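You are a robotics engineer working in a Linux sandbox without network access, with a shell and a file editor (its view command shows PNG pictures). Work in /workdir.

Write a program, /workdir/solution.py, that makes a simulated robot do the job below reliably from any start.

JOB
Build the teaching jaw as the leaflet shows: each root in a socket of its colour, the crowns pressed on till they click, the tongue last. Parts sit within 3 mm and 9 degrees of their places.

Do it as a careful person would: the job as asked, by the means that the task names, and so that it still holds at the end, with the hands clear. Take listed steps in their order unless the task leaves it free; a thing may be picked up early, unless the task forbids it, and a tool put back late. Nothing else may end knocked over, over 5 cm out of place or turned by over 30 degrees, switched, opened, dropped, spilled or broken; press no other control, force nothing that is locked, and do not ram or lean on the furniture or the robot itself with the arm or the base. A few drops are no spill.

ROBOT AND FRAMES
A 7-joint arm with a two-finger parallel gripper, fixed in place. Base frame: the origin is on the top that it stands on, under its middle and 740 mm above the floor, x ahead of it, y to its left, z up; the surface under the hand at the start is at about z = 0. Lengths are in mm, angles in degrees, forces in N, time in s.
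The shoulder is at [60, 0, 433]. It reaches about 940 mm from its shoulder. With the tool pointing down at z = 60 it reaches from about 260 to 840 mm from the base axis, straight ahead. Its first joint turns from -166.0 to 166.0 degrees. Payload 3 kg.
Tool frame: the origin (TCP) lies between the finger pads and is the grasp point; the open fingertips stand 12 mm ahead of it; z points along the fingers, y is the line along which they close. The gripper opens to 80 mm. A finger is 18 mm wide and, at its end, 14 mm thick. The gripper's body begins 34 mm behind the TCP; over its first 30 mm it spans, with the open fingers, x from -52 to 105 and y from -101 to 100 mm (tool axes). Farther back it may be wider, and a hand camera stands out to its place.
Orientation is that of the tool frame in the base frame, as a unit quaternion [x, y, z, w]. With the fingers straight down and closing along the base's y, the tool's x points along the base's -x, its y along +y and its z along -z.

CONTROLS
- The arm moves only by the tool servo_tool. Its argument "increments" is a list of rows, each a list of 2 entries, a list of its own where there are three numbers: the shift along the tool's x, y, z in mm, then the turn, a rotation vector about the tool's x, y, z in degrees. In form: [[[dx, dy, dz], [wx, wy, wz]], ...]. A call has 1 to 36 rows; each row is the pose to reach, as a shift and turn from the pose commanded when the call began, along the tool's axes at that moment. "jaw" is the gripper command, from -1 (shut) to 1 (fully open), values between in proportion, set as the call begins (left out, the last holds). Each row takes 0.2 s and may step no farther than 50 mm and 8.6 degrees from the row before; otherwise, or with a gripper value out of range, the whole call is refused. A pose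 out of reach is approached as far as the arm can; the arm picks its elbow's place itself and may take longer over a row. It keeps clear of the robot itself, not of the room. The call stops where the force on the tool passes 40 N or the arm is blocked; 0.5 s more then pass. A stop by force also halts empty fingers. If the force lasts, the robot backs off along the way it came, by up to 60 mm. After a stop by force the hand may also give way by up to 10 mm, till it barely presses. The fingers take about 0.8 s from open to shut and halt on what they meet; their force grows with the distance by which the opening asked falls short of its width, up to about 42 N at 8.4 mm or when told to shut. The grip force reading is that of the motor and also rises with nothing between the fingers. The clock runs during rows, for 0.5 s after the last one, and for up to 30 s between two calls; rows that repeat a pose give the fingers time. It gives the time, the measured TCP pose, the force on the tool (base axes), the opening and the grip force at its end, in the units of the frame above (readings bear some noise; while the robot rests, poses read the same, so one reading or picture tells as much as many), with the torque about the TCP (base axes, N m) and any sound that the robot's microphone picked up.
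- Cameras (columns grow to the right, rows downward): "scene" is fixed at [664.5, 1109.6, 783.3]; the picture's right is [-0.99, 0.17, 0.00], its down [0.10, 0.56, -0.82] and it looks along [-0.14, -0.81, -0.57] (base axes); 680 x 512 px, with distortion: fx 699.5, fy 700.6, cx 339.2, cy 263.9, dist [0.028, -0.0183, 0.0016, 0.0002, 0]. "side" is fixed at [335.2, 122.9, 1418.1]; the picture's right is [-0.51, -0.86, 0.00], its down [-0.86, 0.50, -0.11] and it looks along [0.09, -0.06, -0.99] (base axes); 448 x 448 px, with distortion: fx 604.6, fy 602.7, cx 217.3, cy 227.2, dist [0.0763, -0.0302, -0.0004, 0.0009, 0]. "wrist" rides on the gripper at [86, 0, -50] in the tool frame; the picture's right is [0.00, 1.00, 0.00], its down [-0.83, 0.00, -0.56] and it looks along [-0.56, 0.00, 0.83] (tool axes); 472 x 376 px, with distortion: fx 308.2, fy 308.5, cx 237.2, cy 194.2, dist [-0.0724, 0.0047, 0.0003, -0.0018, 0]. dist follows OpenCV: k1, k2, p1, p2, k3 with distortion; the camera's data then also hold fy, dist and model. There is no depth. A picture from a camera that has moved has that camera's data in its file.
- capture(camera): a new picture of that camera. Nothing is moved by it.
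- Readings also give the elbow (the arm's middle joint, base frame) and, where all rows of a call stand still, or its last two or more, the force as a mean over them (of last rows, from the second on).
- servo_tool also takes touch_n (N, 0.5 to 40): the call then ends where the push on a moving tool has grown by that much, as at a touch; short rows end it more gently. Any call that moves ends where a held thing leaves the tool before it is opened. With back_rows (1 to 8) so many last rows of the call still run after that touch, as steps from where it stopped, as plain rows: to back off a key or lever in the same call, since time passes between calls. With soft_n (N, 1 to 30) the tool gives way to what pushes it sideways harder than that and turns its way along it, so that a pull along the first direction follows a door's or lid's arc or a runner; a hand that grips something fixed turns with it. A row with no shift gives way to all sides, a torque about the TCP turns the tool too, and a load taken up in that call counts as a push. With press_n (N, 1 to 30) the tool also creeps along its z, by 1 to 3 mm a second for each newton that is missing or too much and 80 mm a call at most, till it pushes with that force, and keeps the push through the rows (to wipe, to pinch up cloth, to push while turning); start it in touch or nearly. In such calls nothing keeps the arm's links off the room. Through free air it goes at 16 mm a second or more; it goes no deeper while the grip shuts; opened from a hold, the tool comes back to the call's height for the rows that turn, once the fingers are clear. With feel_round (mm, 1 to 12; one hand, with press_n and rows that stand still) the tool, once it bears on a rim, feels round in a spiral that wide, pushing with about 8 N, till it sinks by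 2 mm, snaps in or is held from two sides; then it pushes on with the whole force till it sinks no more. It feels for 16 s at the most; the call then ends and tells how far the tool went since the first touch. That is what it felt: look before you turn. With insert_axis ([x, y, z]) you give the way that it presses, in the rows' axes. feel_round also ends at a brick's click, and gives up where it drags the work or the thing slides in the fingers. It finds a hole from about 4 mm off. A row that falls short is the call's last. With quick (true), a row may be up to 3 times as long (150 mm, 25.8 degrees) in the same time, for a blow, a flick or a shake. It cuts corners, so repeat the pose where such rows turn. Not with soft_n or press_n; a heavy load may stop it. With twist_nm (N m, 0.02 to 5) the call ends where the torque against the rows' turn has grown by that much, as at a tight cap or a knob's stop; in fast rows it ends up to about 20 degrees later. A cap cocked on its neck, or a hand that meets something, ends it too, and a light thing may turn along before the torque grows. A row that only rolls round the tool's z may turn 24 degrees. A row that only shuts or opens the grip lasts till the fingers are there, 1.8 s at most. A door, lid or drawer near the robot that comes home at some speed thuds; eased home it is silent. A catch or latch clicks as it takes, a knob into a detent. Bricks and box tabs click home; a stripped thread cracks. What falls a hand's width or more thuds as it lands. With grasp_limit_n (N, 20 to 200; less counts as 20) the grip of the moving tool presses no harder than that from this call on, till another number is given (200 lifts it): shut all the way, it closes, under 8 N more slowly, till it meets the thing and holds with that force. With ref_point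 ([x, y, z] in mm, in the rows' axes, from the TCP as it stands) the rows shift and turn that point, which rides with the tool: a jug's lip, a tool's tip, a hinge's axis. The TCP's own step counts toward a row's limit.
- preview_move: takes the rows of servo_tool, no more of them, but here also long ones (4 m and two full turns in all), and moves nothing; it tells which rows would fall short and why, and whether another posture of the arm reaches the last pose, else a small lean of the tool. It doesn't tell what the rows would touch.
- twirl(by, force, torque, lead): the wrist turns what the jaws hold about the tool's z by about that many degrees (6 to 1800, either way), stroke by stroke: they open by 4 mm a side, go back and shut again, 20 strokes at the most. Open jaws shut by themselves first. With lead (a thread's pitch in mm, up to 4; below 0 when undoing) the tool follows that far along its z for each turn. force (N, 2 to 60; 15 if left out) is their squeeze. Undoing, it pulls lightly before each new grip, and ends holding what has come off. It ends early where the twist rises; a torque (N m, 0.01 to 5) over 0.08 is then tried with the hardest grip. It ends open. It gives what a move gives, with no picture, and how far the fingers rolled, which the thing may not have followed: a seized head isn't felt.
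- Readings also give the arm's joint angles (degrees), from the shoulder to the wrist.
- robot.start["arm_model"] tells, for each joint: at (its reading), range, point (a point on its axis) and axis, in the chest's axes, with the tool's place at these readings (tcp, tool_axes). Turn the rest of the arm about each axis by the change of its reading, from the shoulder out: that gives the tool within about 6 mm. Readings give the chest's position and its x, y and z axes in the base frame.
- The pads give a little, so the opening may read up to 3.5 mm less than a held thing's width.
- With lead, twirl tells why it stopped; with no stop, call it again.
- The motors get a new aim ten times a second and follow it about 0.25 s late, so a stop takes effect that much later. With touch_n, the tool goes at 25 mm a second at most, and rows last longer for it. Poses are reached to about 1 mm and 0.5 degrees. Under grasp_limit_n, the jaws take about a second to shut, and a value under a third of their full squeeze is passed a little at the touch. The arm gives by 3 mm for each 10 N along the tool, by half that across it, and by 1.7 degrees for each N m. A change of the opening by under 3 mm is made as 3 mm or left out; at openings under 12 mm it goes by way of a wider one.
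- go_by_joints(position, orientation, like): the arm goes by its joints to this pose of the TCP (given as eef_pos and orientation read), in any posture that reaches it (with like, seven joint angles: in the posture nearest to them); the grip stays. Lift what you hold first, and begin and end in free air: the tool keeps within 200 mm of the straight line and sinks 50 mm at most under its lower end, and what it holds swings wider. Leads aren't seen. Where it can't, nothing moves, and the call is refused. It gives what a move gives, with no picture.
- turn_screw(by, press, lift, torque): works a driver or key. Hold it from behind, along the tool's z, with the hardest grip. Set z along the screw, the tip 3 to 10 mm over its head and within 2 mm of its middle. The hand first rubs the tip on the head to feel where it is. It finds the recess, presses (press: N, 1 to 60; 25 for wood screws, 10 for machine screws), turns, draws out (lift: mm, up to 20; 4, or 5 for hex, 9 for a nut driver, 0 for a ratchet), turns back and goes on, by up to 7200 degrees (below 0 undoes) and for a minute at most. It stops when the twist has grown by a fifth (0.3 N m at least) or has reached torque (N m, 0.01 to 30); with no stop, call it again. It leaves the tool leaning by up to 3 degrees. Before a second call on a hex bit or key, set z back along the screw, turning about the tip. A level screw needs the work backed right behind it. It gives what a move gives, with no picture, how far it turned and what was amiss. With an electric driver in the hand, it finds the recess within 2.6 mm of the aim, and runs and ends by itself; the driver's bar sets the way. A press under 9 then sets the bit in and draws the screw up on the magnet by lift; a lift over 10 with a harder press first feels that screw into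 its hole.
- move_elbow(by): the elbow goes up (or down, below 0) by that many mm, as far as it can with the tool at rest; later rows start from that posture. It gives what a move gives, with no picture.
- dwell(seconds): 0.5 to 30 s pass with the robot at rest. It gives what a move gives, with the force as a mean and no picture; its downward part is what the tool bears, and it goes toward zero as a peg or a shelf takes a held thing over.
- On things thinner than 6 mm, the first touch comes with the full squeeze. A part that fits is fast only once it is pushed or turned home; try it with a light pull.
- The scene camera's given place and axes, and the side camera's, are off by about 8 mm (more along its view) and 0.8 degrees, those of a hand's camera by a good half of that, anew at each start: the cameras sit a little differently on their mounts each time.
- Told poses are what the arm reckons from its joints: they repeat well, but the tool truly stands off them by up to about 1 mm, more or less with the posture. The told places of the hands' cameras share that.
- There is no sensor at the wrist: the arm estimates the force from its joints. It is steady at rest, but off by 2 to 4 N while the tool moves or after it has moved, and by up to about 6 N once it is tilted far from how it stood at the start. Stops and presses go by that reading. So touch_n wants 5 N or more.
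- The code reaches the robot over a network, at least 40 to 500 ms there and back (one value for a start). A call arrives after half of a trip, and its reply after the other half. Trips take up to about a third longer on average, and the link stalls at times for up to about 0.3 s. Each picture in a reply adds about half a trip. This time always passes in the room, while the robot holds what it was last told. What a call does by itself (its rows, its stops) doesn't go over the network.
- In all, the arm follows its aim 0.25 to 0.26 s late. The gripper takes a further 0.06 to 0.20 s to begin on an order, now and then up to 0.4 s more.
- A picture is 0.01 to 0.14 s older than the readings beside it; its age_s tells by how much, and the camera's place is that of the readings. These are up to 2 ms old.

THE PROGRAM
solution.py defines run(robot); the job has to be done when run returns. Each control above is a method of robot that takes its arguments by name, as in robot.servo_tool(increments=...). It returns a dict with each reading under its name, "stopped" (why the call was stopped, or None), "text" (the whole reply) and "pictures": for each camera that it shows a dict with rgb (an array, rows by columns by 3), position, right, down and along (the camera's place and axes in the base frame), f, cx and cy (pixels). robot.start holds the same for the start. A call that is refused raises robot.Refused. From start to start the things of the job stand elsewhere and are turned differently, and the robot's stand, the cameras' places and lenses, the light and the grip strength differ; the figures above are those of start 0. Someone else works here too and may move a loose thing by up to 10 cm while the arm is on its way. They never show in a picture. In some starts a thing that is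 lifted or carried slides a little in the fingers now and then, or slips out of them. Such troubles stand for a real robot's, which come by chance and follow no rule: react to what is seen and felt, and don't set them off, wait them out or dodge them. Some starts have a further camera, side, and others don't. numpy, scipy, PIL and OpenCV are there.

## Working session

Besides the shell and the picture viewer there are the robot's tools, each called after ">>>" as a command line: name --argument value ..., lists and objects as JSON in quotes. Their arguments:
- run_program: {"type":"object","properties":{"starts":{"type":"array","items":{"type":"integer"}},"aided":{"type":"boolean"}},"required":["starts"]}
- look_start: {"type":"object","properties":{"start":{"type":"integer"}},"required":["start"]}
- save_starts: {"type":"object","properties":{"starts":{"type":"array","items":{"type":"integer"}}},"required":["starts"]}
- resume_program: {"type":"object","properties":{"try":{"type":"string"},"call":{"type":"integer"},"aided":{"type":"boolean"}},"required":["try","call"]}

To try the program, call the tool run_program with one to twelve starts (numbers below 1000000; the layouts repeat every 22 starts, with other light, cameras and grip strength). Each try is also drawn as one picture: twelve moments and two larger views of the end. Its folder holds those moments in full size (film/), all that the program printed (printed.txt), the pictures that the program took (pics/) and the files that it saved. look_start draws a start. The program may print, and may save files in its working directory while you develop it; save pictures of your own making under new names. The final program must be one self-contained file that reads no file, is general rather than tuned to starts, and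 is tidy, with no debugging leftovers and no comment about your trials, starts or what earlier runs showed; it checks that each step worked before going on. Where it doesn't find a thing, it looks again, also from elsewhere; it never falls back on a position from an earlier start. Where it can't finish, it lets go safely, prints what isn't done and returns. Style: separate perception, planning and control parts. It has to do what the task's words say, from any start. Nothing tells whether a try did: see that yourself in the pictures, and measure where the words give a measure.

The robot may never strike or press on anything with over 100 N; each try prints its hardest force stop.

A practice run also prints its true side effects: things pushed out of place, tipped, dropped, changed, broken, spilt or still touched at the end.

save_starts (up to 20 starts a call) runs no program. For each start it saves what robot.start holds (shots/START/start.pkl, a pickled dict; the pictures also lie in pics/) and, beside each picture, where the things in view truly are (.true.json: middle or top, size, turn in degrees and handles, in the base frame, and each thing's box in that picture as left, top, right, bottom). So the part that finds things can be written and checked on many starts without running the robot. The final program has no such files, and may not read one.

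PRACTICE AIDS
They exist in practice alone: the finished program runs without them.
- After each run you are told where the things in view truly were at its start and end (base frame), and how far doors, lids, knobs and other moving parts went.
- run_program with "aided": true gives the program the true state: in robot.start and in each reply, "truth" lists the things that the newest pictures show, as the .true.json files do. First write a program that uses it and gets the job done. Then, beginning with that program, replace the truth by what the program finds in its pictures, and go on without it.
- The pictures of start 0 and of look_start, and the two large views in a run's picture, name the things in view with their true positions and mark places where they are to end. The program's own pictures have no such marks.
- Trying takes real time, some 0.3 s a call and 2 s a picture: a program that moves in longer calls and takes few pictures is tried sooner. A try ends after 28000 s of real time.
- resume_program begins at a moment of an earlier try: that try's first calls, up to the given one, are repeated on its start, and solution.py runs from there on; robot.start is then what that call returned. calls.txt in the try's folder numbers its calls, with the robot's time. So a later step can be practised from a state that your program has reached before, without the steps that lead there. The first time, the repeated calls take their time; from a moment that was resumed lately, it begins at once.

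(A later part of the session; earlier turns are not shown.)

```bash
cd /workdir && cat src/24_scene.py src/31_plan.py exp_drag.py dbg_tail.py
```

```text
# ======================================================================================
# Perception: what is known of the table, and of the part in the fingers
# ======================================================================================

class Scene:
    def __init__(self):
        self.stand = Thing(STAND, np.eye(4))
        self.jaw = self.table = None
        self.jaw_support = 0.0
        self.fixtures = []
        self.sightings = []
        self.suspects = []
        self.filled = set()

    def seat(self, kind, number):
        return self.jaw.pose @ kind.seats[number]

    def open_seats(self, kind):
        return [number for number in range(len(kind.seats)) if (kind, number) not in self.filled]

    def failures(self, part):
        """How often work on such a part at that spot has come to nothing."""
        return sum(other.shape is part.shape and np.linalg.norm(other.middle - part.middle) < 15
                   for other in self.suspects)

    def worth(self, found):
        return found.score * 0.6 ** self.failures(found.thing)

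    @property
    def believed(self):
        """The fits that best account for the parts still to be fitted, one at most for each sighting."""
        needed = [kind for kind in KINDS for _ in self.open_seats(kind)]
        worths = np.zeros((len(self.sightings), len(needed)))
        for row, rivals in zip(worths, self.sightings):
            for kind, found in rivals.items():
                row[[kind is other for other in needed]] = self.worth(found)
        return [self.sightings[row][needed[column]] for row, column in zip(*linear_sum_assignment(-worths))
                if worths[row, column] > 0]

    def loose(self, kind):
        return [part for part in self.parts if part.shape is kind]

    def lacks(self, kind):
        """Whether a part of this kind is missing or in doubt."""
        sure = [found for found in self.believed if found.thing.shape is kind and self.worth(found) > FAINT]
        return len(sure) < len(self.open_seats(kind))

    def seated(self, but=None):
        return [Thing(kind, self.seat(kind, number)) for kind, number in self.filled - {but}]

    @property
    def standing(self):
        return [self.stand, *filter(None, [self.jaw]), *self.fixtures, *self.seated()]

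    @property
    def parts(self):
        return [found.thing for found in self.believed]

    @property
    def things(self):
        return self.standing + self.parts

    def things_but(self, thing):
        return [other for other in self.things if other is not thing]

    @property
    def wanted(self):
        return [kind for kind in KINDS if self.open_seats(kind)]

    def expect(self, part):
        self.sightings.append({part.shape: Fit(part, 1, 1, 100)})

    def forget(self, part):
        self.sightings = [rivals for rivals in self.sightings
                          if not any(overlap(found.thing, part) for found in rivals.values())]

    def find_jaw(self, views, calibrate=False):
        """Finds the jaw, where it was or anywhere else in the views; tells whether it did."""
        def fitted(jaw, calibrate=False):
            seated = [Thing(kind, jaw.pose @ kind.seats[number]) for kind, number in self.filled]
            return fit_jaw(jaw, views, [self.stand, *self.fixtures, *seated, *self.parts], calibrate)

        fits = [fitted(guess) for guess in (self.jaw, spot_jaw(views)) if guess]
        best = fits and fitted(max(fits, key=lambda found: found.score).thing, calibrate)
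        if not best or best.score < FAINT:
            return False
        self.jaw, self.jaw_support = best.thing, best.support
        return True

    def sight_jaw(self, view, held):
        """The jaw's pose as one view shows it, which takes up small errors of the arm; None if it seems moved."""
        found = fit_jaw(self.jaw, [view], self.things_but(self.jaw) + [held], slack=(4, 4, 0.01, 0.01, 0.01, 1))
        below = place(inverse(self.jaw.pose), held.middle)
        shift = np.linalg.norm(place(found.thing.pose, below) - held.middle)
        print("   jaw", f"{found.support:.2f}/{self.jaw_support:.2f} n{found.count} shift {shift:.1f}")  # DEV
        if found.count < 40:
            return self.jaw.pose
        return found.thing.pose if shift < 2.5 and found.support > 0.7 * self.jaw_support else None

    def seating(self, kind, number, views):
        """The part that shows at a seat, or None, and whether it is home."""
        seat = self.seat(kind, number)
        others = [self.jaw, *self.fixtures, *self.seated((kind, number))]
        fits = [fit(Thing(kind, seat @ flat(0, 0, rise, 0)), views, [2, 1.5, 1], (0.7, 0.7, 3, 2, 2, 2), others)
                for rise in (0, 5, 10, 15, 20)]
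        best = max(fits, key=lambda found: found.score * (1.2 if found is fits[0] else 1))
        proud = best.thing.pose[2, 3] - seat[2, 3]
        print("   seating", kind.name, number, f"{best.support:.2f} {best.paint:.2f} n{best.count} proud {proud:.1f}", turn_of(inverse(seat) @ best.thing.pose).round(1))  # DEV
        if best.support < 0.7 * self.jaw_support or best.paint < 0.3:
            return None, False
        return best.thing, abs(proud) < 2.2

    def find_fixtures(self, views):
        self.table, self.fixtures = Table(views), []
        for shape in (LEAFLET, TRAY, TRAY, GLOVE_BOX, JAR):
            self.fixtures += filter(None, [find_fixture(shape, views, self.standing, self.table)])

    def find_all_parts(self, views):
        corners = place(self.jaw.pose, block([-560, 560], [-400, 400], [0]))[:, :2]
        self.sightings = find_parts(views, self.standing, self.table, corners.min(0), corners.max(0), self.wanted)

    def unmoved(self, views, centre, reach):
        """Whether the jaw and the trays about a spot stand as they did."""
        for thing in around(centre, [self.jaw] + [thing for thing in self.fixtures if thing.shape is TRAY], reach):
            again = fit(thing, views, [2, 1.5, 1], others=self.things_but(thing))
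            print("   unmoved", thing.shape.name, f"{again.support:.2f} n{again.count}", np.round(difference(again.thing.pose, thing.pose), 1))  # DEV
            if again.count > 150 and (again.support < 0.2 or difference(again.thing.pose, thing.pose)[0] > 5):
                return False
        return True

    def update(self, views, centre, reach):
        """Takes in close views of a square of the table."""
        def in_sight(part):
            return (np.abs(part.middle - centre)[:2].max() < reach
                    and len(nearest_views(views, part.middle, self.standing)) > 1)

        stale = [rivals for rivals in self.sightings if any(in_sight(found.thing) for found in rivals.values())]
        expected = [found.thing for rivals in stale for found in rivals.values() if found.thing.shape in self.wanted]
        self.sightings = [rivals for rivals in self.sightings if rivals not in stale]
        self.sightings += find_parts(views, self.things, self.table, centre[:2] - reach, centre[:2] + reach,
                                     self.wanted, expected)


def held_in(view, part, doubt):
    """How a part that was taken like this sits in the fingers; only in doubt may it have slid or swung far."""
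    closing = view.tool[:3, 1]
    across = unit(np.cross(closing, UP))
    axes = np.c_[across, closing, np.cross(across, closing)]

    def best(starts, slack):
        return max((fit(start, [view], [2.5, 1.5, 1, 0.7], slack, axes=axes) for start in starts),
                   key=lambda found: found.score)

    def moved(part, slide, turn):
        grip = pose(view.tool[:3, 3])
        return Thing(part.shape, grip @ pose(-slide * UP, turn) @ inverse(grip) @ part.pose)

    side = part.pose[:3, np.abs(closing @ part.pose[:3, :2]).argmax()]
    squaring = np.degrees(np.cross(side, closing) * np.sign(side @ closing))
    starts = [part] + [moved(part, 0, share * squaring) for share in (0.5, 1) if np.linalg.norm(squaring) > 4]
    found = best(starts, (0.4, 0.4, 1, 1, 0.7, 1.5))
    tell = lambda f: f"{f.score:.2f} {((f.thing.pose - part.pose)[:3, 3] @ axes).round(1)} {(turn_of(f.thing.pose @ inverse(part.pose)) @ axes).round(1)}"  # DEV
    print("   hold", tell(found))  # DEV
    if doubt:
        loose = best([moved(found.thing, slide, pitch * closing) for slide in (-3, 0, 4) for pitch in (-6, 0, 6)],
                     (0.6, 0.4, 2, 1.5, 2, 2))
        print("   loose", tell(loose))  # DEV
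        if loose.score > max(0.2, 1.1 * found.score):
            found = loose
    return found.thing if found.score > FAINT else part



# ======================================================================================
# Planning: room, routes and viewpoints
# ======================================================================================

TRANSIT_ROOM = 18
SIDESTEPS = np.array([place(flat(0, 0, 0, heading), step) for heading in range(0, 360, 60)
                      for step in ((60, 0, 25), (130, 0, 110))])


def downward(position, heading, lean=0.0):
    """Tool pose with the fingers down; the camera looks along the heading, and a lean tips the fingers that way."""
    return flat(*position, heading) @ pose(turn=(0, 180 - lean, 0))


def aimed(target, heading, pitch, distance):
    """Tool pose whose camera looks at the target from that distance, by pitch off the vertical."""
    return downward(target, heading, pitch - CAMERA_PITCH) @ pose(
        -CAMERA_MOUNT[:3, 3] - distance * CAMERA_MOUNT[:3, 2])


def carried(tools, balls):
    """The balls of the hand in the base frame, for each tool pose."""
    centres = balls[..., :3] @ tools[..., :3, :3].swapaxes(-1, -2) + tools[..., None, :3, 3]
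    return np.concatenate([centres, np.broadcast_to(balls[..., 3:], centres[..., :1].shape)], -1)


def room(balls, things, far=30):
    """Each ball's clearance from the table and the things; beyond far it isn't told."""
    centres, radii = balls[..., :3], balls[..., 3]
    gaps = np.minimum(centres[..., 2] - 1, radii + far)
    for thing in things:
        local = place(inverse(thing.pose), centres)
        near = (np.abs(local - thing.shape.middle) - thing.shape.half).max(-1) < gaps
        if near.any():
            along = local[near] @ FACETS.T
            gaps[near] = np.min([gaps[near]] + [(along - bounds).max(1) for bounds in thing.shape.bounds], 0)
    return gaps - radii


class Planner:
    def __init__(self, kinematics):
        self.kinematics = kinematics
        self.failed = []

    def failures_at(self, tool):
        """How often something has gone wrong with the tool at about this pose."""
        return sum(np.less(difference(tool, other), (12, 12)).all() for other in self.failed)

    def links(self, q):
        """The forearm and wrist as balls, for each posture."""
        _, points, axes = self.kinematics.forward(q)
        elbow, wrist = points[:, 3], points[:, 5]
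        centres = [elbow + share * (wrist - elbow) for share in (0, 0.3, 0.55, 0.8)]
        centres += [wrist + side * axes[:, 5] for side in (-60, 0, 60)]
        return np.dstack([np.stack(centres, 1), np.tile([80, 70, 70, 75, 62, 62, 62], (len(elbow), 1))])

    def reach(self, tools, things, near):
        """For each tool pose, its best posture and that posture's cost, infinite where there is none."""
        q, valid = self.kinematics.postures(tools)
        valid[valid] = room(self.links(q[valid]), things).min(1, initial=99) > 8
        cost = np.where(valid, self.kinematics.strain(q) + np.abs(q - near).max(2) / 250, np.inf)
        return q[np.arange(len(q)), cost.argmin(1)], cost.min(1)

    def waypoints(self, start, goal):
        """Postures above and beside the start and the goal, above the way between them, and tall ones."""
        seeds = np.repeat(start + np.array([[0], [0.5], [1]]) * (goal - start), 3, 0)
        tools = self.kinematics.forward(seeds)[0]
        outward = tools[:, :2, 3] - self.kinematics.shoulder[:2]
        rise = np.tile([50, 120, 220], 3)
        radius = np.linalg.norm(outward, axis=1)
        tools[:, :2, 3] += unit(outward) * np.clip(radius.clip(380, 700) - radius, -rise / 2, rise / 2)[:, None]
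        tools[:, 2, 3] += rise
        ends = np.repeat([start, goal], len(SIDESTEPS), 0)
        beside = self.kinematics.forward(ends)[0]
        beside[:, :3, 3] += np.tile(SIDESTEPS, (2, 1))
        q, valid = self.kinematics.solve(np.vstack([tools, beside]), np.vstack([seeds, ends]))
        facing = np.degrees(np.arctan2(outward[:, 1], outward[:, 0]))
        tall = [(facing[k], -8, 0, 138, 0, 50, seeds[k, 6]) for k in (0, 3, 6)]
        return np.vstack([q[valid], tall])

    def viewpoints(self, tools, spots, count, views, things, occluders, camera, start, hand):
        """Yields (tool, posture) for the candidates that add the most new sight of the spots, best first."""
        def sight(cameras):
            rays = (spots - cameras[:, None, :3, 3])
            local = rays @ cameras[:, :3, :3]
            pixels = (local @ camera.K.T)[..., :2] / local[..., 2:].clip(1)
            framed = ((pixels > 25) & (pixels < (camera.size[0] - 25, FINGER_ROW))).all(2) & (local[..., 2] > 1)
            for k in np.flatnonzero(framed.any(1)):
                framed[k, framed[k]] = ~hidden(cameras[k, :3, 3], spots[framed[k]], occluders)
            return unit(rays), framed * np.minimum(1, sharp / np.linalg.norm(rays, axis=2)) ** 1.5

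        tools = tools[room(carried(tools, hand), things).min(1) > TRANSIT_ROOM]
        if not len(tools):
            return
        q, cost = self.reach(tools, things, start)
        tools, q = tools[np.isfinite(cost)], q[np.isfinite(cost)]
        if not len(tools):
            return
        sharp = 1.2 * (tools @ CAMERA_MOUNT)[:, 2, 3].min()
        directions, worth = sight(np.array([*(tools @ CAMERA_MOUNT), *(view.pose for view in views)]))
        chosen = list(range(len(tools), len(worth)))
        for _ in range(count):
            alike = np.exp((np.einsum("csk,psk->cps", directions[:len(tools)], directions[chosen]) - 1) / 0.25)
            gain = (worth[:len(tools)] / (0.5 + ((0.15 + alike) * worth[chosen]).sum(1)) ** 2).sum(1)
            gain /= 1 + 0.5 * self.kinematics.strain(q) + np.abs(q - start).max(1) / 400
            gain[[k for k in chosen if k < len(tools)]] = 0
            if gain.max() <= 0:
                return
            chosen.append(gain.argmax())
            start = q[chosen[-1]]
            yield tools[chosen[-1]], start


class Roadmap:
    """Postures between which the arm may swing: the start, the goal, waypoints and where it has lately been."""
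    START, GOAL = 0, 1

    def __init__(self, planner, start, goal, trail, hand, things):
        self.planner, self.hand, self.things = planner, hand, things
        vias = np.vstack([planner.waypoints(start, goal), *trail])
        self.stops = np.vstack([start, goal, vias[self.survey(vias)[0] > 8]])
        self.costs = np.abs(self.stops[:, None] - self.stops).sum(2) + 60
        self.strays = {}

    def survey(self, q):
        """The arm's clearance and the tool's position at each posture."""
        tools = self.planner.kinematics.forward(q)[0]
        balls = np.hstack([carried(tools, self.hand), self.planner.links(q)])
        return room(balls, self.things).min(1), tools[:, :3, 3]

    def stray(self, a, b):
        """How far a leg strays from the straight line; infinite if it isn't free."""
        if (a, b) not in self.strays:
            change = self.stops[b] - self.stops[a]
            share = np.linspace(0, 1, int(np.abs(change).max() / 2) + 6)[:, None]
            gaps, path = self.survey(self.stops[a] + share * change)
            gone, left = (np.linalg.norm(path - end, axis=1) for end in path[[0, -1]])
            needed = np.minimum(gaps[0] - 1 + 0.15 * gone, gaps[-1] - 1 + 0.15 * left).clip(max=TRANSIT_ROOM)
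            free = (gaps >= needed).all() and min(path[0, 2], path[-1, 2]) - path[:, 2].min() < 40
            stray = np.linalg.norm(path - path[0] - share * (path[-1] - path[0]), axis=1).max()
            self.strays[a, b] = self.strays[b, a] = stray if free else np.inf
        return self.strays[a, b]

    def straight(self, a, b):
        """Whether a leg is so short that a straight move does as well."""
        return self.stray(a, b) < 8 and np.abs(self.stops[b] - self.stops[a]).max() < 35

    def close(self, a, b):
        self.costs[a, b] = self.costs[b, a] = np.inf

    def after(self, here):
        """The next stop on the shortest free way to the goal, or None."""
        while (toward := dijkstra(self.costs, indices=self.GOAL, return_predecessors=True)[1])[here] >= 0:
            stop = here
            while stop != self.GOAL and self.stray(stop, toward[stop]) < 180:
                stop = toward[stop]
            if stop == self.GOAL:
                return toward[here]
            self.close(stop, toward[stop])
        return None


def _build(self):
    self.survey(); scene=self.scene
    def one(kind,lean):
        part=min(scene.loose(kind),key=lambda p:np.linalg.norm(p.middle-self.arm.pose[:3,3]))
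        part,views=self.close_up(part); X=self.transfers(part); r=X.roomy
        X.roomy=lambda sites,*a:r([s for s in sites if lean is None or abs(180-tilt_of(s.tool)-lean)<6],*a)
        plan=X.dragging()
        if not plan: print('no drag',kind.name,lean); return
        self.drag(part,*plan); spot,self.last_seen=self.last_seen,None; self.look_about(spot,[kind])
        now=min(scene.loose(kind),key=lambda p:np.linalg.norm(p.middle-spot))
        print('RESULT',kind.name,lean,'asked',(plan[1].rest-part.pose)[:2,3].round(),'got',(now.middle-part.middle).round(),f'tilt {tilt_of(part.pose):.0f}->{tilt_of(now.pose):.0f}')
    for kind,lean in ((TONGUE,None),(TONGUE,50),(GOLD_CROWN,None),(STEEL_CROWN,40),(WISDOM,None),(WISDOM,40),(WISDOM,None)):
        self.attempt(one,kind,lean); self.last_seen=None
Job.build=_build


# ---- development only
import pickle, time, traceback, builtins
_run, _LOG, _OUT, _STATE = run, [], open('out.txt', 'w', buffering=1), {}
np.set_printoptions(suppress=True, precision=2, linewidth=200)
def print(*a, **k):
    builtins.print(f'[{_STATE.get("calls", 0)} p{len(_LOG)} t{_STATE.get("clock", 0):.0f}]', *a, file=_OUT)
class _Spy:
    def __init__(s, r): s._r = r; s.start = r.start; s.Refused = r.Refused; s.last = r.start; s.f = open('calls2.txt', 'w', buffering=1)
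    def __getattr__(s, n):
        f = getattr(s._r, n)
        def g(**k):
            _STATE['calls'] = _STATE.get('calls', 0) + 1
            try: o = f(**k)
            except s.Refused as e:
                s.f.write(f'{_STATE["calls"]} {n} REFUSED {np.round(k.get("position", 0))} {np.round(k.get("like", 0))} {str(e)[:60]}\n'); raise
            if n == 'capture':
                p = dict(o['pictures'][k['camera']]); p['rgb'] = cv2.imencode('.png', p['rgb'])[1]
                job = _STATE.get('job'); sc = job.scene
                dump = lambda t: t and (t.shape.name, t.pose)
                _LOG.append(dict(call=n, name=k['camera'], pic=p, truth=o.get('truth'), eef_pos=s.last['eef_pos'], orientation=s.last['orientation'], gap=s.last['finger_gap'], joints=s.last['joint angles'], clock=s.last['clock'],
                                 number=_STATE['calls'], jaw=dump(sc.jaw), fixtures=[dump(t) for t in sc.fixtures], sightings=[(dump(x.thing), x.support, x.paint, x.count) for r in sc.sightings for x in r.values()],
                                 filled=[(a.name, b) for a, b in sc.filled], held=dump(job.held), correction=job.arm.cameras['wrist'].correction, cast=job.arm.cameras['wrist'].cast))
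            elif n != 'preview_move':
                s.last = o; _STATE['clock'] = o['clock']
                if o['clock'] > 3300 and not _STATE.get('aborted'): _STATE['aborted'] = 1; raise KeyError('DEV ABORT')
                kk = {a: b for a, b in k.items() if a not in ('increments', 'like', 'orientation', 'position')}
                s.f.write(f'{_STATE["calls"]} {n} {np.round(k["increments"][-1], 1).tolist() if "increments" in k else np.round(k.get("position", 0), 1)} {kk} -> t{o["clock"]} {o["eef_pos"]} F{o["ft_force"]} gap{o["finger_gap"]} gf{o["grasp_force"]} {(o["stopped"] or "-")[:75]} {o.get("heard")} q{o["joint angles"]}\n')
            else: s.f.write(f'{_STATE["calls"]} preview {o.get("would fall short")}\n')
            return o
        return g
_init = Job.__init__
def _job_init(self, robot): _STATE['job'] = self; _init(self, robot)
Job.__init__ = _job_init
def run(robot):
    try: _run(_Spy(robot))
    except Exception: print(traceback.format_exc()); builtins.print(traceback.format_exc()[-300:])
    finally:
        pickle.dump(dict(log=_LOG, start={k: v for k, v in robot.start.items()}), open('log.pkl', 'wb')); builtins.print('cpu', round(time.process_time()), 'filled', len(_STATE['job'].scene.filled), [(w, open('out.txt').read().count(w)) for w in ('SETBACK', 'JAM', 'NOT HOME', 'THUMB', 'survey')])
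def tell_site(a, b=None):
    b = b or a; g = a.grasp; y = g.pose[:3, 1]
    return (f'lean{g.lean:.0f} askew{abs(wrap(np.degrees(np.arctan2(y[1], y[0])), 90)):.0f} roll{np.degrees(np.arcsin(y[2])):.0f} w{g.width:.1f}+{g.play} tcp{g.pose[:3, 3].round()} tools {180 - tilt_of(a.tool):.0f}->{180 - tilt_of(b.tool):.0f} cost{b.cost:.1f} '
            + ('SLANT ' if np.abs(a.hover - a.entry)[:2, 3].max() > 1 else '') + (f'seat{b.seat} z{b.rest[2, 3]:.0f}' if b.seat is not None else f'TABLE {b.rest[:2, 3].round()} tilt{tilt_of(b.rest):.0f}'))
```

```bash
cd /workdir && cat src/23_parts.py src/22_find.py; head -60 runs/016_start25/out.txt
```

```text
# ======================================================================================
# Perception: finding the loose parts
# ======================================================================================

PART_COLOURS = sorted({colour for kind in KINDS for colour in kind.colours} - {"mirror"})
GREYISH = ("metal", "white")
# The parts' colours that tell against a backdrop; against any other they tell nothing.
TELLING = {"table": set(PART_COLOURS) - {"black"},
           "grey": set(PART_COLOURS) - {"black", *GREYISH},
           "pink": {"ivory"}}
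CELL = 4
FAINT, CLEAR = 0.08, 0.3


def grey_tops(view, known):
    """Masks of the evenly lit tops of the trays and the jaw's plate, and of the trays' holes."""
    tops, holes = np.zeros((2, *view.usable.shape), np.uint8)
    for thing in known:
        if thing.shape in HOLES:
            plate = thing.shape.pieces[0]
            view.paint(tops, place(thing.pose, plate[plate[:, 2] > 0] * (0.95, 0.97, 1)), 1)
        if thing.shape is TRAY:
            for x, y, _ in HOLES[TRAY]:
                view.paint(holes, place(thing.pose, block([x - 14, x + 14], [y - 14, y + 14], [TRAY_HEIGHT])), 1)
    return tops & view.usable > holes, holes > 0


def cues(view, known):
    """For each pixel: how much it looks like a loose part, and how high the known thing behind it reaches."""
    tones = view.raw - view.camera.cast
    like = {colour: likeness(tones, colour) for colour in {*PART_COLOURS, *TELLING}}
    backdrops = [*TELLING, None]
    backdrop, height = np.zeros(view.usable.shape, np.uint8), np.zeros(view.usable.shape, np.float32)
    for thing in known:
        for colour, piece in zip(thing.shape.colours, thing.shape.pieces):
            corners = place(thing.pose, piece)
            mask = np.zeros_like(backdrop)
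            view.paint(mask, corners, backdrops.index(colour if colour in TELLING else None))
            backdrop = np.maximum(backdrop, mask)
            height = np.maximum(height, (mask > 0) * np.float32(corners[:, 2].max()))
    backdrop = cv2.dilate(backdrop, np.ones((3, 3)))
    odd = np.zeros_like(height)
    for number, (colour, telling) in enumerate(TELLING.items()):
        here = np.max([like[its] for its in telling], 0) * (1 - like[colour]) * (1 - like["table"])
        odd[backdrop == number] = here[backdrop == number]
    tops, holes = grey_tops(view, known)
    tops &= backdrop == backdrops.index("grey")
    if tops.sum() > 200:
        darker = np.median(tones[tops, 0]) - tones[tops, 0]
        odd[tops] = np.maximum(odd[tops], ((darker - 0.2) / 0.15).clip(0, 1) * (1 - like["table"][tops]))
    height[like["table"] > 0.6] = 0
    return np.dstack([odd * view.usable, np.where(view.usable & ~holes, height, 1e4)])


class Evidence:
    """Cells above the table, with how well the views agree that a loose part fills them."""

    def __init__(self, views, known, table, low, high):
        self.views, self.maps = views, [cues(view, known) for view in views]
        self.cells = lattice(*(np.arange(a, b, CELL, dtype=float) for a, b in zip(low, high)), np.arange(2, 68, CELL))
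        inside = table.margin(self.cells[:, :, 0]) > 15
        self.filled = np.zeros(self.cells.shape[:3], np.float32)
        coarse = self.agreement(self.cells[::2, ::2, ::2])
        likely = ndimage.maximum_filter(coarse, 3).repeat(2, 0).repeat(2, 1).repeat(2, 2) > 0.3
        likely = likely[tuple(map(slice, self.filled.shape))] & inside[..., None]
        self.filled[likely] = self.agreement(self.cells[likely])
        for thing in known:
            self.explain(thing, 1)

    def weights(self, points):
        """Yields each view with the points' pixels, how odd these look and how much they say."""
        for view, image in zip(self.views, self.maps):
            pixels = view.project(points)
            odd, height = np.moveaxis(sample(image, pixels), -1, 0)
            yield view, pixels, odd, np.where(points[..., 2] > height, sample(view.usable, pixels), odd)

    def agreement(self, points):
        votes = total = 0
        for _, _, odd, weight in self.weights(points):
            votes, total = votes + odd * weight, total + weight * (2 - odd)
        return votes / (total + 1)

    def colours(self, points):
        """For each of the parts' colours, how often it shows at the points."""
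        votes, total = np.zeros((len(PART_COLOURS), len(points))), 0.5
        for view, pixels, odd, weight in self.weights(points):
            tones = view.tones(pixels)
            votes += [weight * likeness(tones, colour) * (odd if colour in GREYISH else 1) for colour in PART_COLOURS]
            total = total + weight
        return dict(zip(PART_COLOURS, votes / total))

    def explain(self, thing, margin):
        filled = self.filled > 0.1
        self.filled[filled] *= depth(self.cells[filled], thing) > margin

    def clear(self, cells):
        self.filled[tuple(np.round((cells - self.cells[0, 0, 0]) / CELL).astype(int).T)] = 0

    def take_lump(self):
        """The cells and weights of the strongest lump that is left, or None."""
        strength = ndimage.uniform_filter(self.filled * (self.filled > 0.3), 3) * (self.filled > 0.3)
        peak = np.unravel_index(strength.argmax(), strength.shape)
        if strength[peak] < 0.12:
            return None
        box = tuple(slice(max(0, k - 25), k + 26) for k in peak)
        labels, _ = ndimage.label(self.filled[box] > 0.3, np.ones((3, 3, 3)))
        lump = labels == labels[tuple(k - part.start for k, part in zip(peak, box))]
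        return self.cells[box][lump], self.filled[box][lump]


def depth(points, thing):
    """How far outside the thing the points lie, below zero inside."""
    along = place(inverse(thing.pose), points) @ FACETS.T
    return np.min([(along - bounds).max(-1) for bounds in thing.shape.bounds], 0)


@functools.cache
def stuffing(kind):
    """Points that fill a kind's shape, by colour."""
    points = (kind.middle + block(*[np.arange(-half + 1, half, kind.radius / 7) for half in kind.half]))
    inside = np.array([(points @ FACETS.T < bounds).all(1) for bounds in kind.bounds])
    return {colour: points[inside[np.array(kind.colours) == colour].any(0)]
            for colour in set(kind.colours) - {"mirror"}}


def resting_height(spot, known):
    """Where a part's foot stands at this spot: in a hole or socket, on a tray or the jaw's plate, or on the table."""
    for thing in known:
        if thing.shape in HOLES and depth(np.r_[spot[:2], 5], thing) < 0:
            holes = place(thing.pose, HOLES[thing.shape])
            misses = np.linalg.norm((holes - spot)[:, :2], axis=1)
            return holes[misses.argmin()] if misses.min() < 9 else np.r_[spot[:2], thing.shape.pieces[0][:, 2].max()]
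    return np.r_[spot[:2], 0]


TUMBLES = np.array([flat(0, 0, 0, heading) @ pose(turn=(0, tilt, 0)) @ flat(0, 0, 0, roll)
                    for tilt, count in ((25, 6), (55, 10), (88, 16), (180, 1))
                    for heading in np.arange(count) * 360 / count for roll in range(0, 360, 90)])


def guesses(cells, weights, evidence, known, kinds):
    """Likely kinds and poses for a lump: (upright ones, tumbled ones)."""
    low = cells.min(0) - 3 * CELL
    box = lattice(*(np.arange(a, b, CELL) for a, b in zip(low, cells.max(0) + 3.5 * CELL)))
    colours = {colour: share.reshape(box.shape[:3]) for colour, share in evidence.colours(box.reshape(-1, 3)).items()}
    centre = np.average(cells, 0, weights)
    for reach in (40, 25):
        nearness = np.exp(-(np.linalg.norm(cells - centre, axis=1) / reach) ** 2)
        centre = np.average(cells, 0, weights * nearness + 1e-9)

    def rate(kind, poses):
        shares = []
        for colour, points in stuffing(kind).items():
            at = (points @ poses[:, :3, :3].transpose(0, 2, 1) + poses[:, None, :3, 3] - low) / CELL
            shares.append(ndimage.map_coordinates(colours[colour], np.moveaxis(at, -1, 0), order=1).mean(1))
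        return np.prod(shares, 0) ** (1 / len(shares))

    upright, tumbled = [], []
    spots = [resting_height(centre + shift, known) for shift in block(*[np.arange(-12, 13, 4)] * 2, [0])]
    for kind in kinds:
        if min(colours[colour].max() for colour in stuffing(kind)) < 0.1:
            continue
        yaws = np.arange(0, 360 if kind.keyed else 180, 45)
        poses = np.array([pose(spot) for spot in spots]) @ np.array([flat(0, 0, 0, yaw) for yaw in yaws])[:, None]
        poses = poses.reshape(-1, 4, 4)
        rates = rate(kind, poses).reshape(len(yaws), -1)
        upright += [(rates.max(), Thing(kind, poses[k * len(spots) + row.argmax()])) for k, row in enumerate(rates)]
        poses = pose(centre) @ TUMBLES @ pose(-kind.middle)
        poses[:, 2, 3] -= np.minimum(0, (kind.corners @ poses[:, 2, :3].T + poses[:, 2, 3]).min(0))
        for step in (8, 4, 2):
            shifts = np.vstack([np.zeros(3), step * np.eye(3), -step * np.eye(3)])
            tries = np.repeat(poses[:, None], len(shifts), 1)
            tries[..., :3, 3] += shifts
            rates = rate(kind, tries.reshape(-1, 4, 4)).reshape(len(poses), -1)
            best = np.argsort(-rates.max(1))[:step * 4]
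            poses, rates = tries[best, rates[best].argmax(1)], rates[best].max(1)
        tumbled += [(value, Thing(kind, T)) for value, T in zip(rates, poses)]
    top = max((value for value, _ in upright + tumbled), default=0)
    return [[thing for value, thing in group if value > max(share * top, 0.05)]
            for group, share in ((upright, 0.25), (tumbled, 0.45))]


def rests(thing, known):
    """Whether the thing is borne by the table, a tray or the jaw, and sinks into nothing else."""
    corners = np.vstack([place(thing.pose, thing.shape.corners), thing.middle])
    lowest = corners[:, 2].min()
    if lowest < -4 or any(depth(corners, other).min() < -4 for other in known if other.shape not in HOLES):
        return False
    return lowest < 5 or any(depth(corners - 4 * UP, other).min() < 0 for other in known if other.shape in HOLES)


def stood(thing, known):
    """The thing set upright where it is."""
    return Thing(thing.shape, flat(*resting_height(thing.middle, known), yaw_of(thing.pose)))


def nearest_views(views, spot, known):
    views = [view for view in views if view.sees(spot) and not hidden(view.eye, spot[None], known)[0]]
    return sorted(views, key=lambda view: np.linalg.norm(view.eye - spot))[:7]


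def around(spot, things, reach=200):
    return [thing for thing in things if np.linalg.norm(thing.middle - spot) < thing.shape.radius + reach]


def contest(upright, tumbled, views, known, merit):
    """Fits the guesses, with a preference for upright ones. Gives the best fit of each likely kind, best first."""
    def refine(things, slack):
        rough = sorted(((merit(found), found) for found in (fit(thing, views, [3, 2], slack, known) for thing in things)),
                       key=lambda result: -result[0])
        firsts = {found.thing.shape: found for value, found in rough[::-1] if value > 0.4 * rough[0][0]}
        chosen = {*firsts.values(), *(found for _, found in rough[:4])}
        return [fit(found.thing, views, [2, 1.5, 1, 1], slack, known) for found in chosen]

    free = refine(tumbled, FREE)
    upright = upright + [stood(found.thing, known) for found in free if tilt_of(found.thing.pose) < 12]
    results = [(merit(found), found) for found in refine(upright, UPRIGHT)]
    results += [(0.85 * merit(found), found) for found in free if tilt_of(found.thing.pose) > 6]
    results = sorted((result for result in results if result[1].score > FAINT and rests(result[1].thing, known)),
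                     key=lambda result: -result[0])
    best = {}
    for value, found in results:
        if value > 0.5 * results[0][0]:
            best.setdefault(found.thing.shape, found)
    return list(best.values())


def identify(cells, weights, evidence, known, kinds):
    """The fits that explain a lump."""
    centre = np.average(cells, 0, weights)
    return contest(*guesses(cells, weights, evidence, known, kinds), nearest_views(evidence.views, centre, known),
                   around(centre, known),
                   lambda found: found.score * (0.25 + np.average(depth(cells, found.thing) < CELL, weights=weights)))


def confirm(part, views, known):
    """The part fitted anew about where it was, however it may be turned: one fit or none."""
    turns = [pose(turn=(0, 0, yaw)) for yaw in range(0, 360 if part.shape.keyed else 180, 30)]
    upright = [Thing(part.shape, stood(part, known).pose @ turn) for turn in turns]
    tumbled = [Thing(part.shape, part.pose @ turn) for turn in (turns if tilt_of(part.pose) > 1 else turns[:1])]
    return contest(upright, tumbled, views, around(part.middle, known), lambda found: found.score)


def overlap(a, b):
    return min(depth(a.middle, b), depth(b.middle, a)) < 3


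def find_parts(views, known, table, low, high, kinds, expected=()):
    """What stands within a rectangle of the table: for each spot, the fits of the kinds that it may be."""
    fits = [found for part in expected
            for found in confirm(part, views, known + [other for other in expected if not overlap(part, other)])]
    parts = [found.thing for found in fits if found.score > CLEAR]
    evidence = Evidence(views, known, table, low, high)
    for part in parts:
        evidence.explain(part, 10)
    while (lump := evidence.take_lump()) is not None:
        rivals = identify(*lump, evidence, known + parts, kinds)
        if rivals and (depth(lump[0], rivals[0].thing) < CELL).any():
            fits += rivals
            parts.append(rivals[0].thing)
            evidence.explain(parts[-1], 10)
        else:
            evidence.clear(lump[0])
    spots = {}
    for found in sorted(fits, key=lambda found: -found.score):
        first = next((thing for thing in spots if overlap(thing, found.thing)), found.thing)
        spots.setdefault(first, {}).setdefault(found.thing.shape, found)
    return list(spots.values())


# ======================================================================================
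# Perception: finding the jaw and the fixtures
# ======================================================================================

def level(height, cell):
    """A level grid over all that the arm reaches."""
    return lattice(np.arange(-300, 1150, cell), np.arange(-900, 1000, cell), [height])[:, :, 0].astype(float)


def colour_map(views, points, colour, others=()):
    """How often the views show that colour at each point."""
    like = seen = 0
    for view in views:
        shown = view.usable.copy()
        for thing in others:
            view.cover(shown, thing, 0)
        pixels = view.project(points)
        weight = sample(shown, pixels)
        like, seen = like + weight * likeness(view.tones(pixels), colour), seen + weight
    return like / (seen + 0.3)


def best_overlay(evidence, ground, wanted, unwanted, yaws):
    """Slides and turns a template of wanted and unwanted points over a map; gives the best score and pose."""
    cell = ground[1, 0, 0] - ground[0, 0, 0]
    reach = int(np.linalg.norm(np.vstack([wanted, unwanted])[:, :2], axis=1).max() / cell) + 1
    best = (-np.inf, None)
    for yaw in yaws:
        kernel = np.zeros((2 * reach + 1,) * 2, np.float32)
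        for points, sign in ((wanted, 1), (unwanted, -1)):
            cells = np.round(place(flat(0, 0, 0, yaw), points)[:, :2] / cell).astype(int) + reach
            np.add.at(kernel, tuple(cells.T), sign / len(points))
        scores = sum(cv2.filter2D(values.astype(np.float32), -1, weights, borderType=cv2.BORDER_CONSTANT)
                     for values, weights in ((evidence, kernel.clip(0)), (evidence.clip(0), kernel.clip(max=0))))
        at = np.unravel_index(scores.argmax(), scores.shape)
        if scores[at] > best[0]:
            best = (scores[at], flat(*ground[at][:2], 0, yaw))
    return best


def spot_jaw(views):
    """Roughly where the jaw stands, from its pink arch, or None."""
    ground = level(30, 6)
    arch = [flat(x, y, 0, yaw) for x, y, yaw in ARCH]
    wanted = [place(spot, block([-7, 7], [-15, 15], [0])) for spot in arch] + [block([-12, 12], [-9, 11, 31, 51], [0])]
    unwanted = [place(spot, block([-7, 7], [-45], [0])) for spot in arch]
    unwanted += [block([-46, 46], [15, 35, 55, 75], [0]), block([-90, -30, 30, 90], [105], [0])]
    score, found = best_overlay(colour_map(views, ground, "pink"), ground, np.vstack(wanted), np.vstack(unwanted),
                                range(0, 360, 4))
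    return Thing(JAW, found) if score > 0.25 else None


def fit_jaw(jaw, views, others=(), calibrate=False, slack=UPRIGHT):
    """The jaw fitted by its outline and then by its sockets' rims."""
    body = fit(jaw, views, [6, 4, 3, 2, 1.5, 1], slack, others, calibrate=calibrate)
    rims = fit(Thing(RIMS, body.thing.pose), views, [1.5, 1, 0.8, 0.6], (1, 1, 0.01, 0.01, 0.01, 0.3), others,
               calibrate=calibrate)
    count = body.count + rims.count
    support = (body.support * body.count + rims.support * rims.count) / max(count, 1)
    return Fit(Thing(JAW, (rims if rims.count > 60 else body).thing.pose), support, body.paint, count)


class Table:
    """The table's top, as far as it is seen, as a convex polygon."""

    def __init__(self, views):
        ground = level(0, 10)
        green = ndimage.binary_opening(colour_map(views, ground, "table") > 0.35, np.ones((3, 3)))
        self.sides = ConvexHull(ground[green][:, :2]).equations

    def margin(self, points):
        """How far inside its edge the points lie."""
        return -(points[..., :2] @ self.sides[:, :2].T + self.sides[:, 2]).max(-1)


def find_fixture(shape, views, others, table):
    """A thing of one colour that stands on the table, found by its footprint, or None."""
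    colour = shape.colours[0]
    ground = level(0 if shape is LEAFLET else shape.corners[:, 2].max(), 8)
    evidence = colour_map(views, ground, colour, others) * (table.margin(ground) > 0)
    evidence = ndimage.grey_closing(evidence, 7) - 0.5 * colour_map(views, ground, "table", others)
    inner, outer = (shape.middle + block(*[np.linspace(-half, half, 12) for half in shape.half[:2] + margin], [0])
                    for margin in (-6, 16))
    outer = outer[(np.abs(outer - shape.middle)[:, :2] > shape.half[:2] + 15).any(1)]
    _, guess = best_overlay(evidence, ground, inner, outer, range(0, 180, 5))
    centre = pose(shape.middle)
    guesses = [guess @ centre @ flat(0, y, 0, yaw) @ inverse(centre) for y in (-20, 0, 20) for yaw in (0, 180)]
    best = max((fit(Thing(shape, T), views, [16, 12, 8, 5, 3, 2, 1.5], others=others) for T in guesses),
               key=lambda found: found.score)
    return best.thing if best.score > 0.12 else None

[54 p27 t92] survey [] ['leaflet', 'tray', 'tray', 'glove box', 'jar'] 0.38
[60 p30 t131]    unmoved tray 0.47 n174 [0.7 0.1]
[60 p30 t131] DRAG tongue [ 151. -201.   13.] [ 35. -61.   0.] lean30 askew9 roll0 w0.0+0 tcp[ 0.  2. 40.] tools 30->30 cost4.8 TABLE [ 186. -261.] tilt0
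[77 p34 t191]    unmoved tray 0.54 n313 [0.8 0.1]
[77 p34 t191]    about [ 168. -231.   13.] 4 [1]
[77 p34 t191] RESULT tongue None asked [ 35. -61.] got [ 0. -0. -0.] tilt 0->0
[84 p37 t212]    unmoved tray 0.49 n174 [0.5 0. ]
[84 p37 t212] DRAG tongue [ 151. -201.   13.] [ 35. -61.   0.] lean50 askew21 roll0 w0.0+0 tcp[ 1. -3. 40.] tools 50->50 cost7.5 TABLE [ 186. -261.] tilt0
[102 p41 t259]    unmoved tray 0.53 n311 [0.8 0.2]
[102 p41 t259]    about [ 168. -231.   13.] 4 [1]
[102 p41 t259] RESULT tongue 50 asked [ 35. -61.] got [ 1. -2. -0.] tilt 0->0
[110 p44 t285]    unmoved jaw 0.36 n183 [1.3 0. ]
[110 p44 t285] DRAG gold crown [301. 146.   9.] [ 6. 34.  0.] lean10 askew43 roll0 w0.0+0 tcp[-4.  4. 31.] tools 10->10 cost3.1 TABLE [307. 180.] tilt0
[127 p48 t340]    unmoved jaw 0.28 n449 [1.2 0. ]
[127 p48 t340]    unmoved tray 0.00 n0 [0. 0.]
[127 p48 t340]    about [304. 163.   9.] 4 [1]
[127 p48 t340] RESULT gold crown None asked [ 6. 34.] got [-0.  9. -0.] tilt 0->0
[135 p51 t371]    unmoved tray 0.65 n160 [1.3 0. ]
[135 p51 t371] DRAG steel crown [689.  58.  10.] [12. 69.  0.] lean40 askew35 roll-0 w0.0+0 tcp[ 0.  1. 34.] tools 40->40 cost9.6 TABLE [701. 127.] tilt0
[156 p55 t427]    unmoved jaw 0.36 n111 [1.5 0.3]
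[156 p55 t427]    unmoved tray 0.60 n306 [1.  0.1]
[156 p55 t427]    about [695.  93.  10.] 4 [1]
[156 p55 t427] RESULT steel crown 40 asked [12. 69.] got [12. 35.  1.] tilt 0->18
[164 p58 t456]    unmoved jaw 0.00 n0 [0. 0.]
[164 p58 t456]    unmoved tray 0.47 n391 [0.8 0.1]
[164 p58 t456] DRAG wisdom tooth [628.  49.  22.] [-18. -30.   0.] lean0 askew37 roll0 w0.0+0 tcp[-0.  0. 56.] tools 0->0 cost4.4 TABLE [610.  19.] tilt0
[183 p62 t502]    unmoved jaw 0.39 n117 [0.4 0.2]
[183 p62 t502]    unmoved tray 0.63 n336 [1.1 0. ]
[183 p62 t502]    about [619.  34.  22.] 4 [2]
[183 p62 t502] RESULT wisdom tooth None asked [-18. -30.] got [ -5.  -3. -12.] tilt 0->79
[190 p65 t535]    unmoved jaw 0.00 n0 [0. 0.]
[190 p65 t535]    unmoved tray 0.64 n224 [1.1 0.1]
[190 p65 t535] DRAG wisdom tooth [623.  47.  11.] [33. 12.  0.] lean119 askew1 roll-2 w0.0+0 tcp[-1. 27. 40.] tools 40->40 cost8.8 TABLE [666.  78.] tilt79
[208 p69 t584]    unmoved jaw 0.37 n110 [0.6 0.2]
[208 p69 t584]    unmoved tray 0.64 n357 [1.3 0.1]
[208 p69 t584]    about [639.  53.  11.] 4 [2]
[208 p69 t584] RESULT wisdom tooth 40 asked [33. 12.] got [28. 11. -0.] tilt 79->78
[216 p72 t611]    unmoved tray 0.49 n317 [1.1 0.1]
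[216 p72 t611] DRAG wisdom tooth [650.  58.  11.] [-27. -22.   0.] lean79 askew37 roll-73 w0.0+0 tcp[  0. -24.  40.] tools 0->0 cost4.8 TABLE [634.  54.] tilt79
[235 p76 t659]    unmoved jaw 0.35 n119 [0.5 0.3]
[235 p76 t659]    unmoved tray 0.59 n332 [1.1 0.1]
[235 p76 t659]    about [637.  47.  11.] 4 [2]
[235 p76 t659] RESULT wisdom tooth None asked [-27. -22.] got [-0. -0. -0.] tilt 79->79
[236 p76 t679] Not done: 4 x incisor not fitted.
[236 p76 t679] Not done: 2 x canine not fitted.
[236 p76 t679] Not done: 3 x premolar not fitted.
[236 p76 t679] Not done: 2 x molar not fitted.
[236 p76 t679] Not done: 2 x wisdom tooth not fitted.
[236 p76 t679] Not done: 1 x implant not fitted.
[236 p76 t679] Not done: 1 x premolar stump not fitted.
[236 p76 t679] Not done: 1 x molar stump not fitted.
[236 p76 t679] Not done: 1 x white crown not fitted.
[236 p76 t679] Not done: 1 x steel crown not fitted.
[236 p76 t679] Not done: 1 x gold crown not fitted.
[236 p76 t679] Not done: 1 x tongue not fitted.
```

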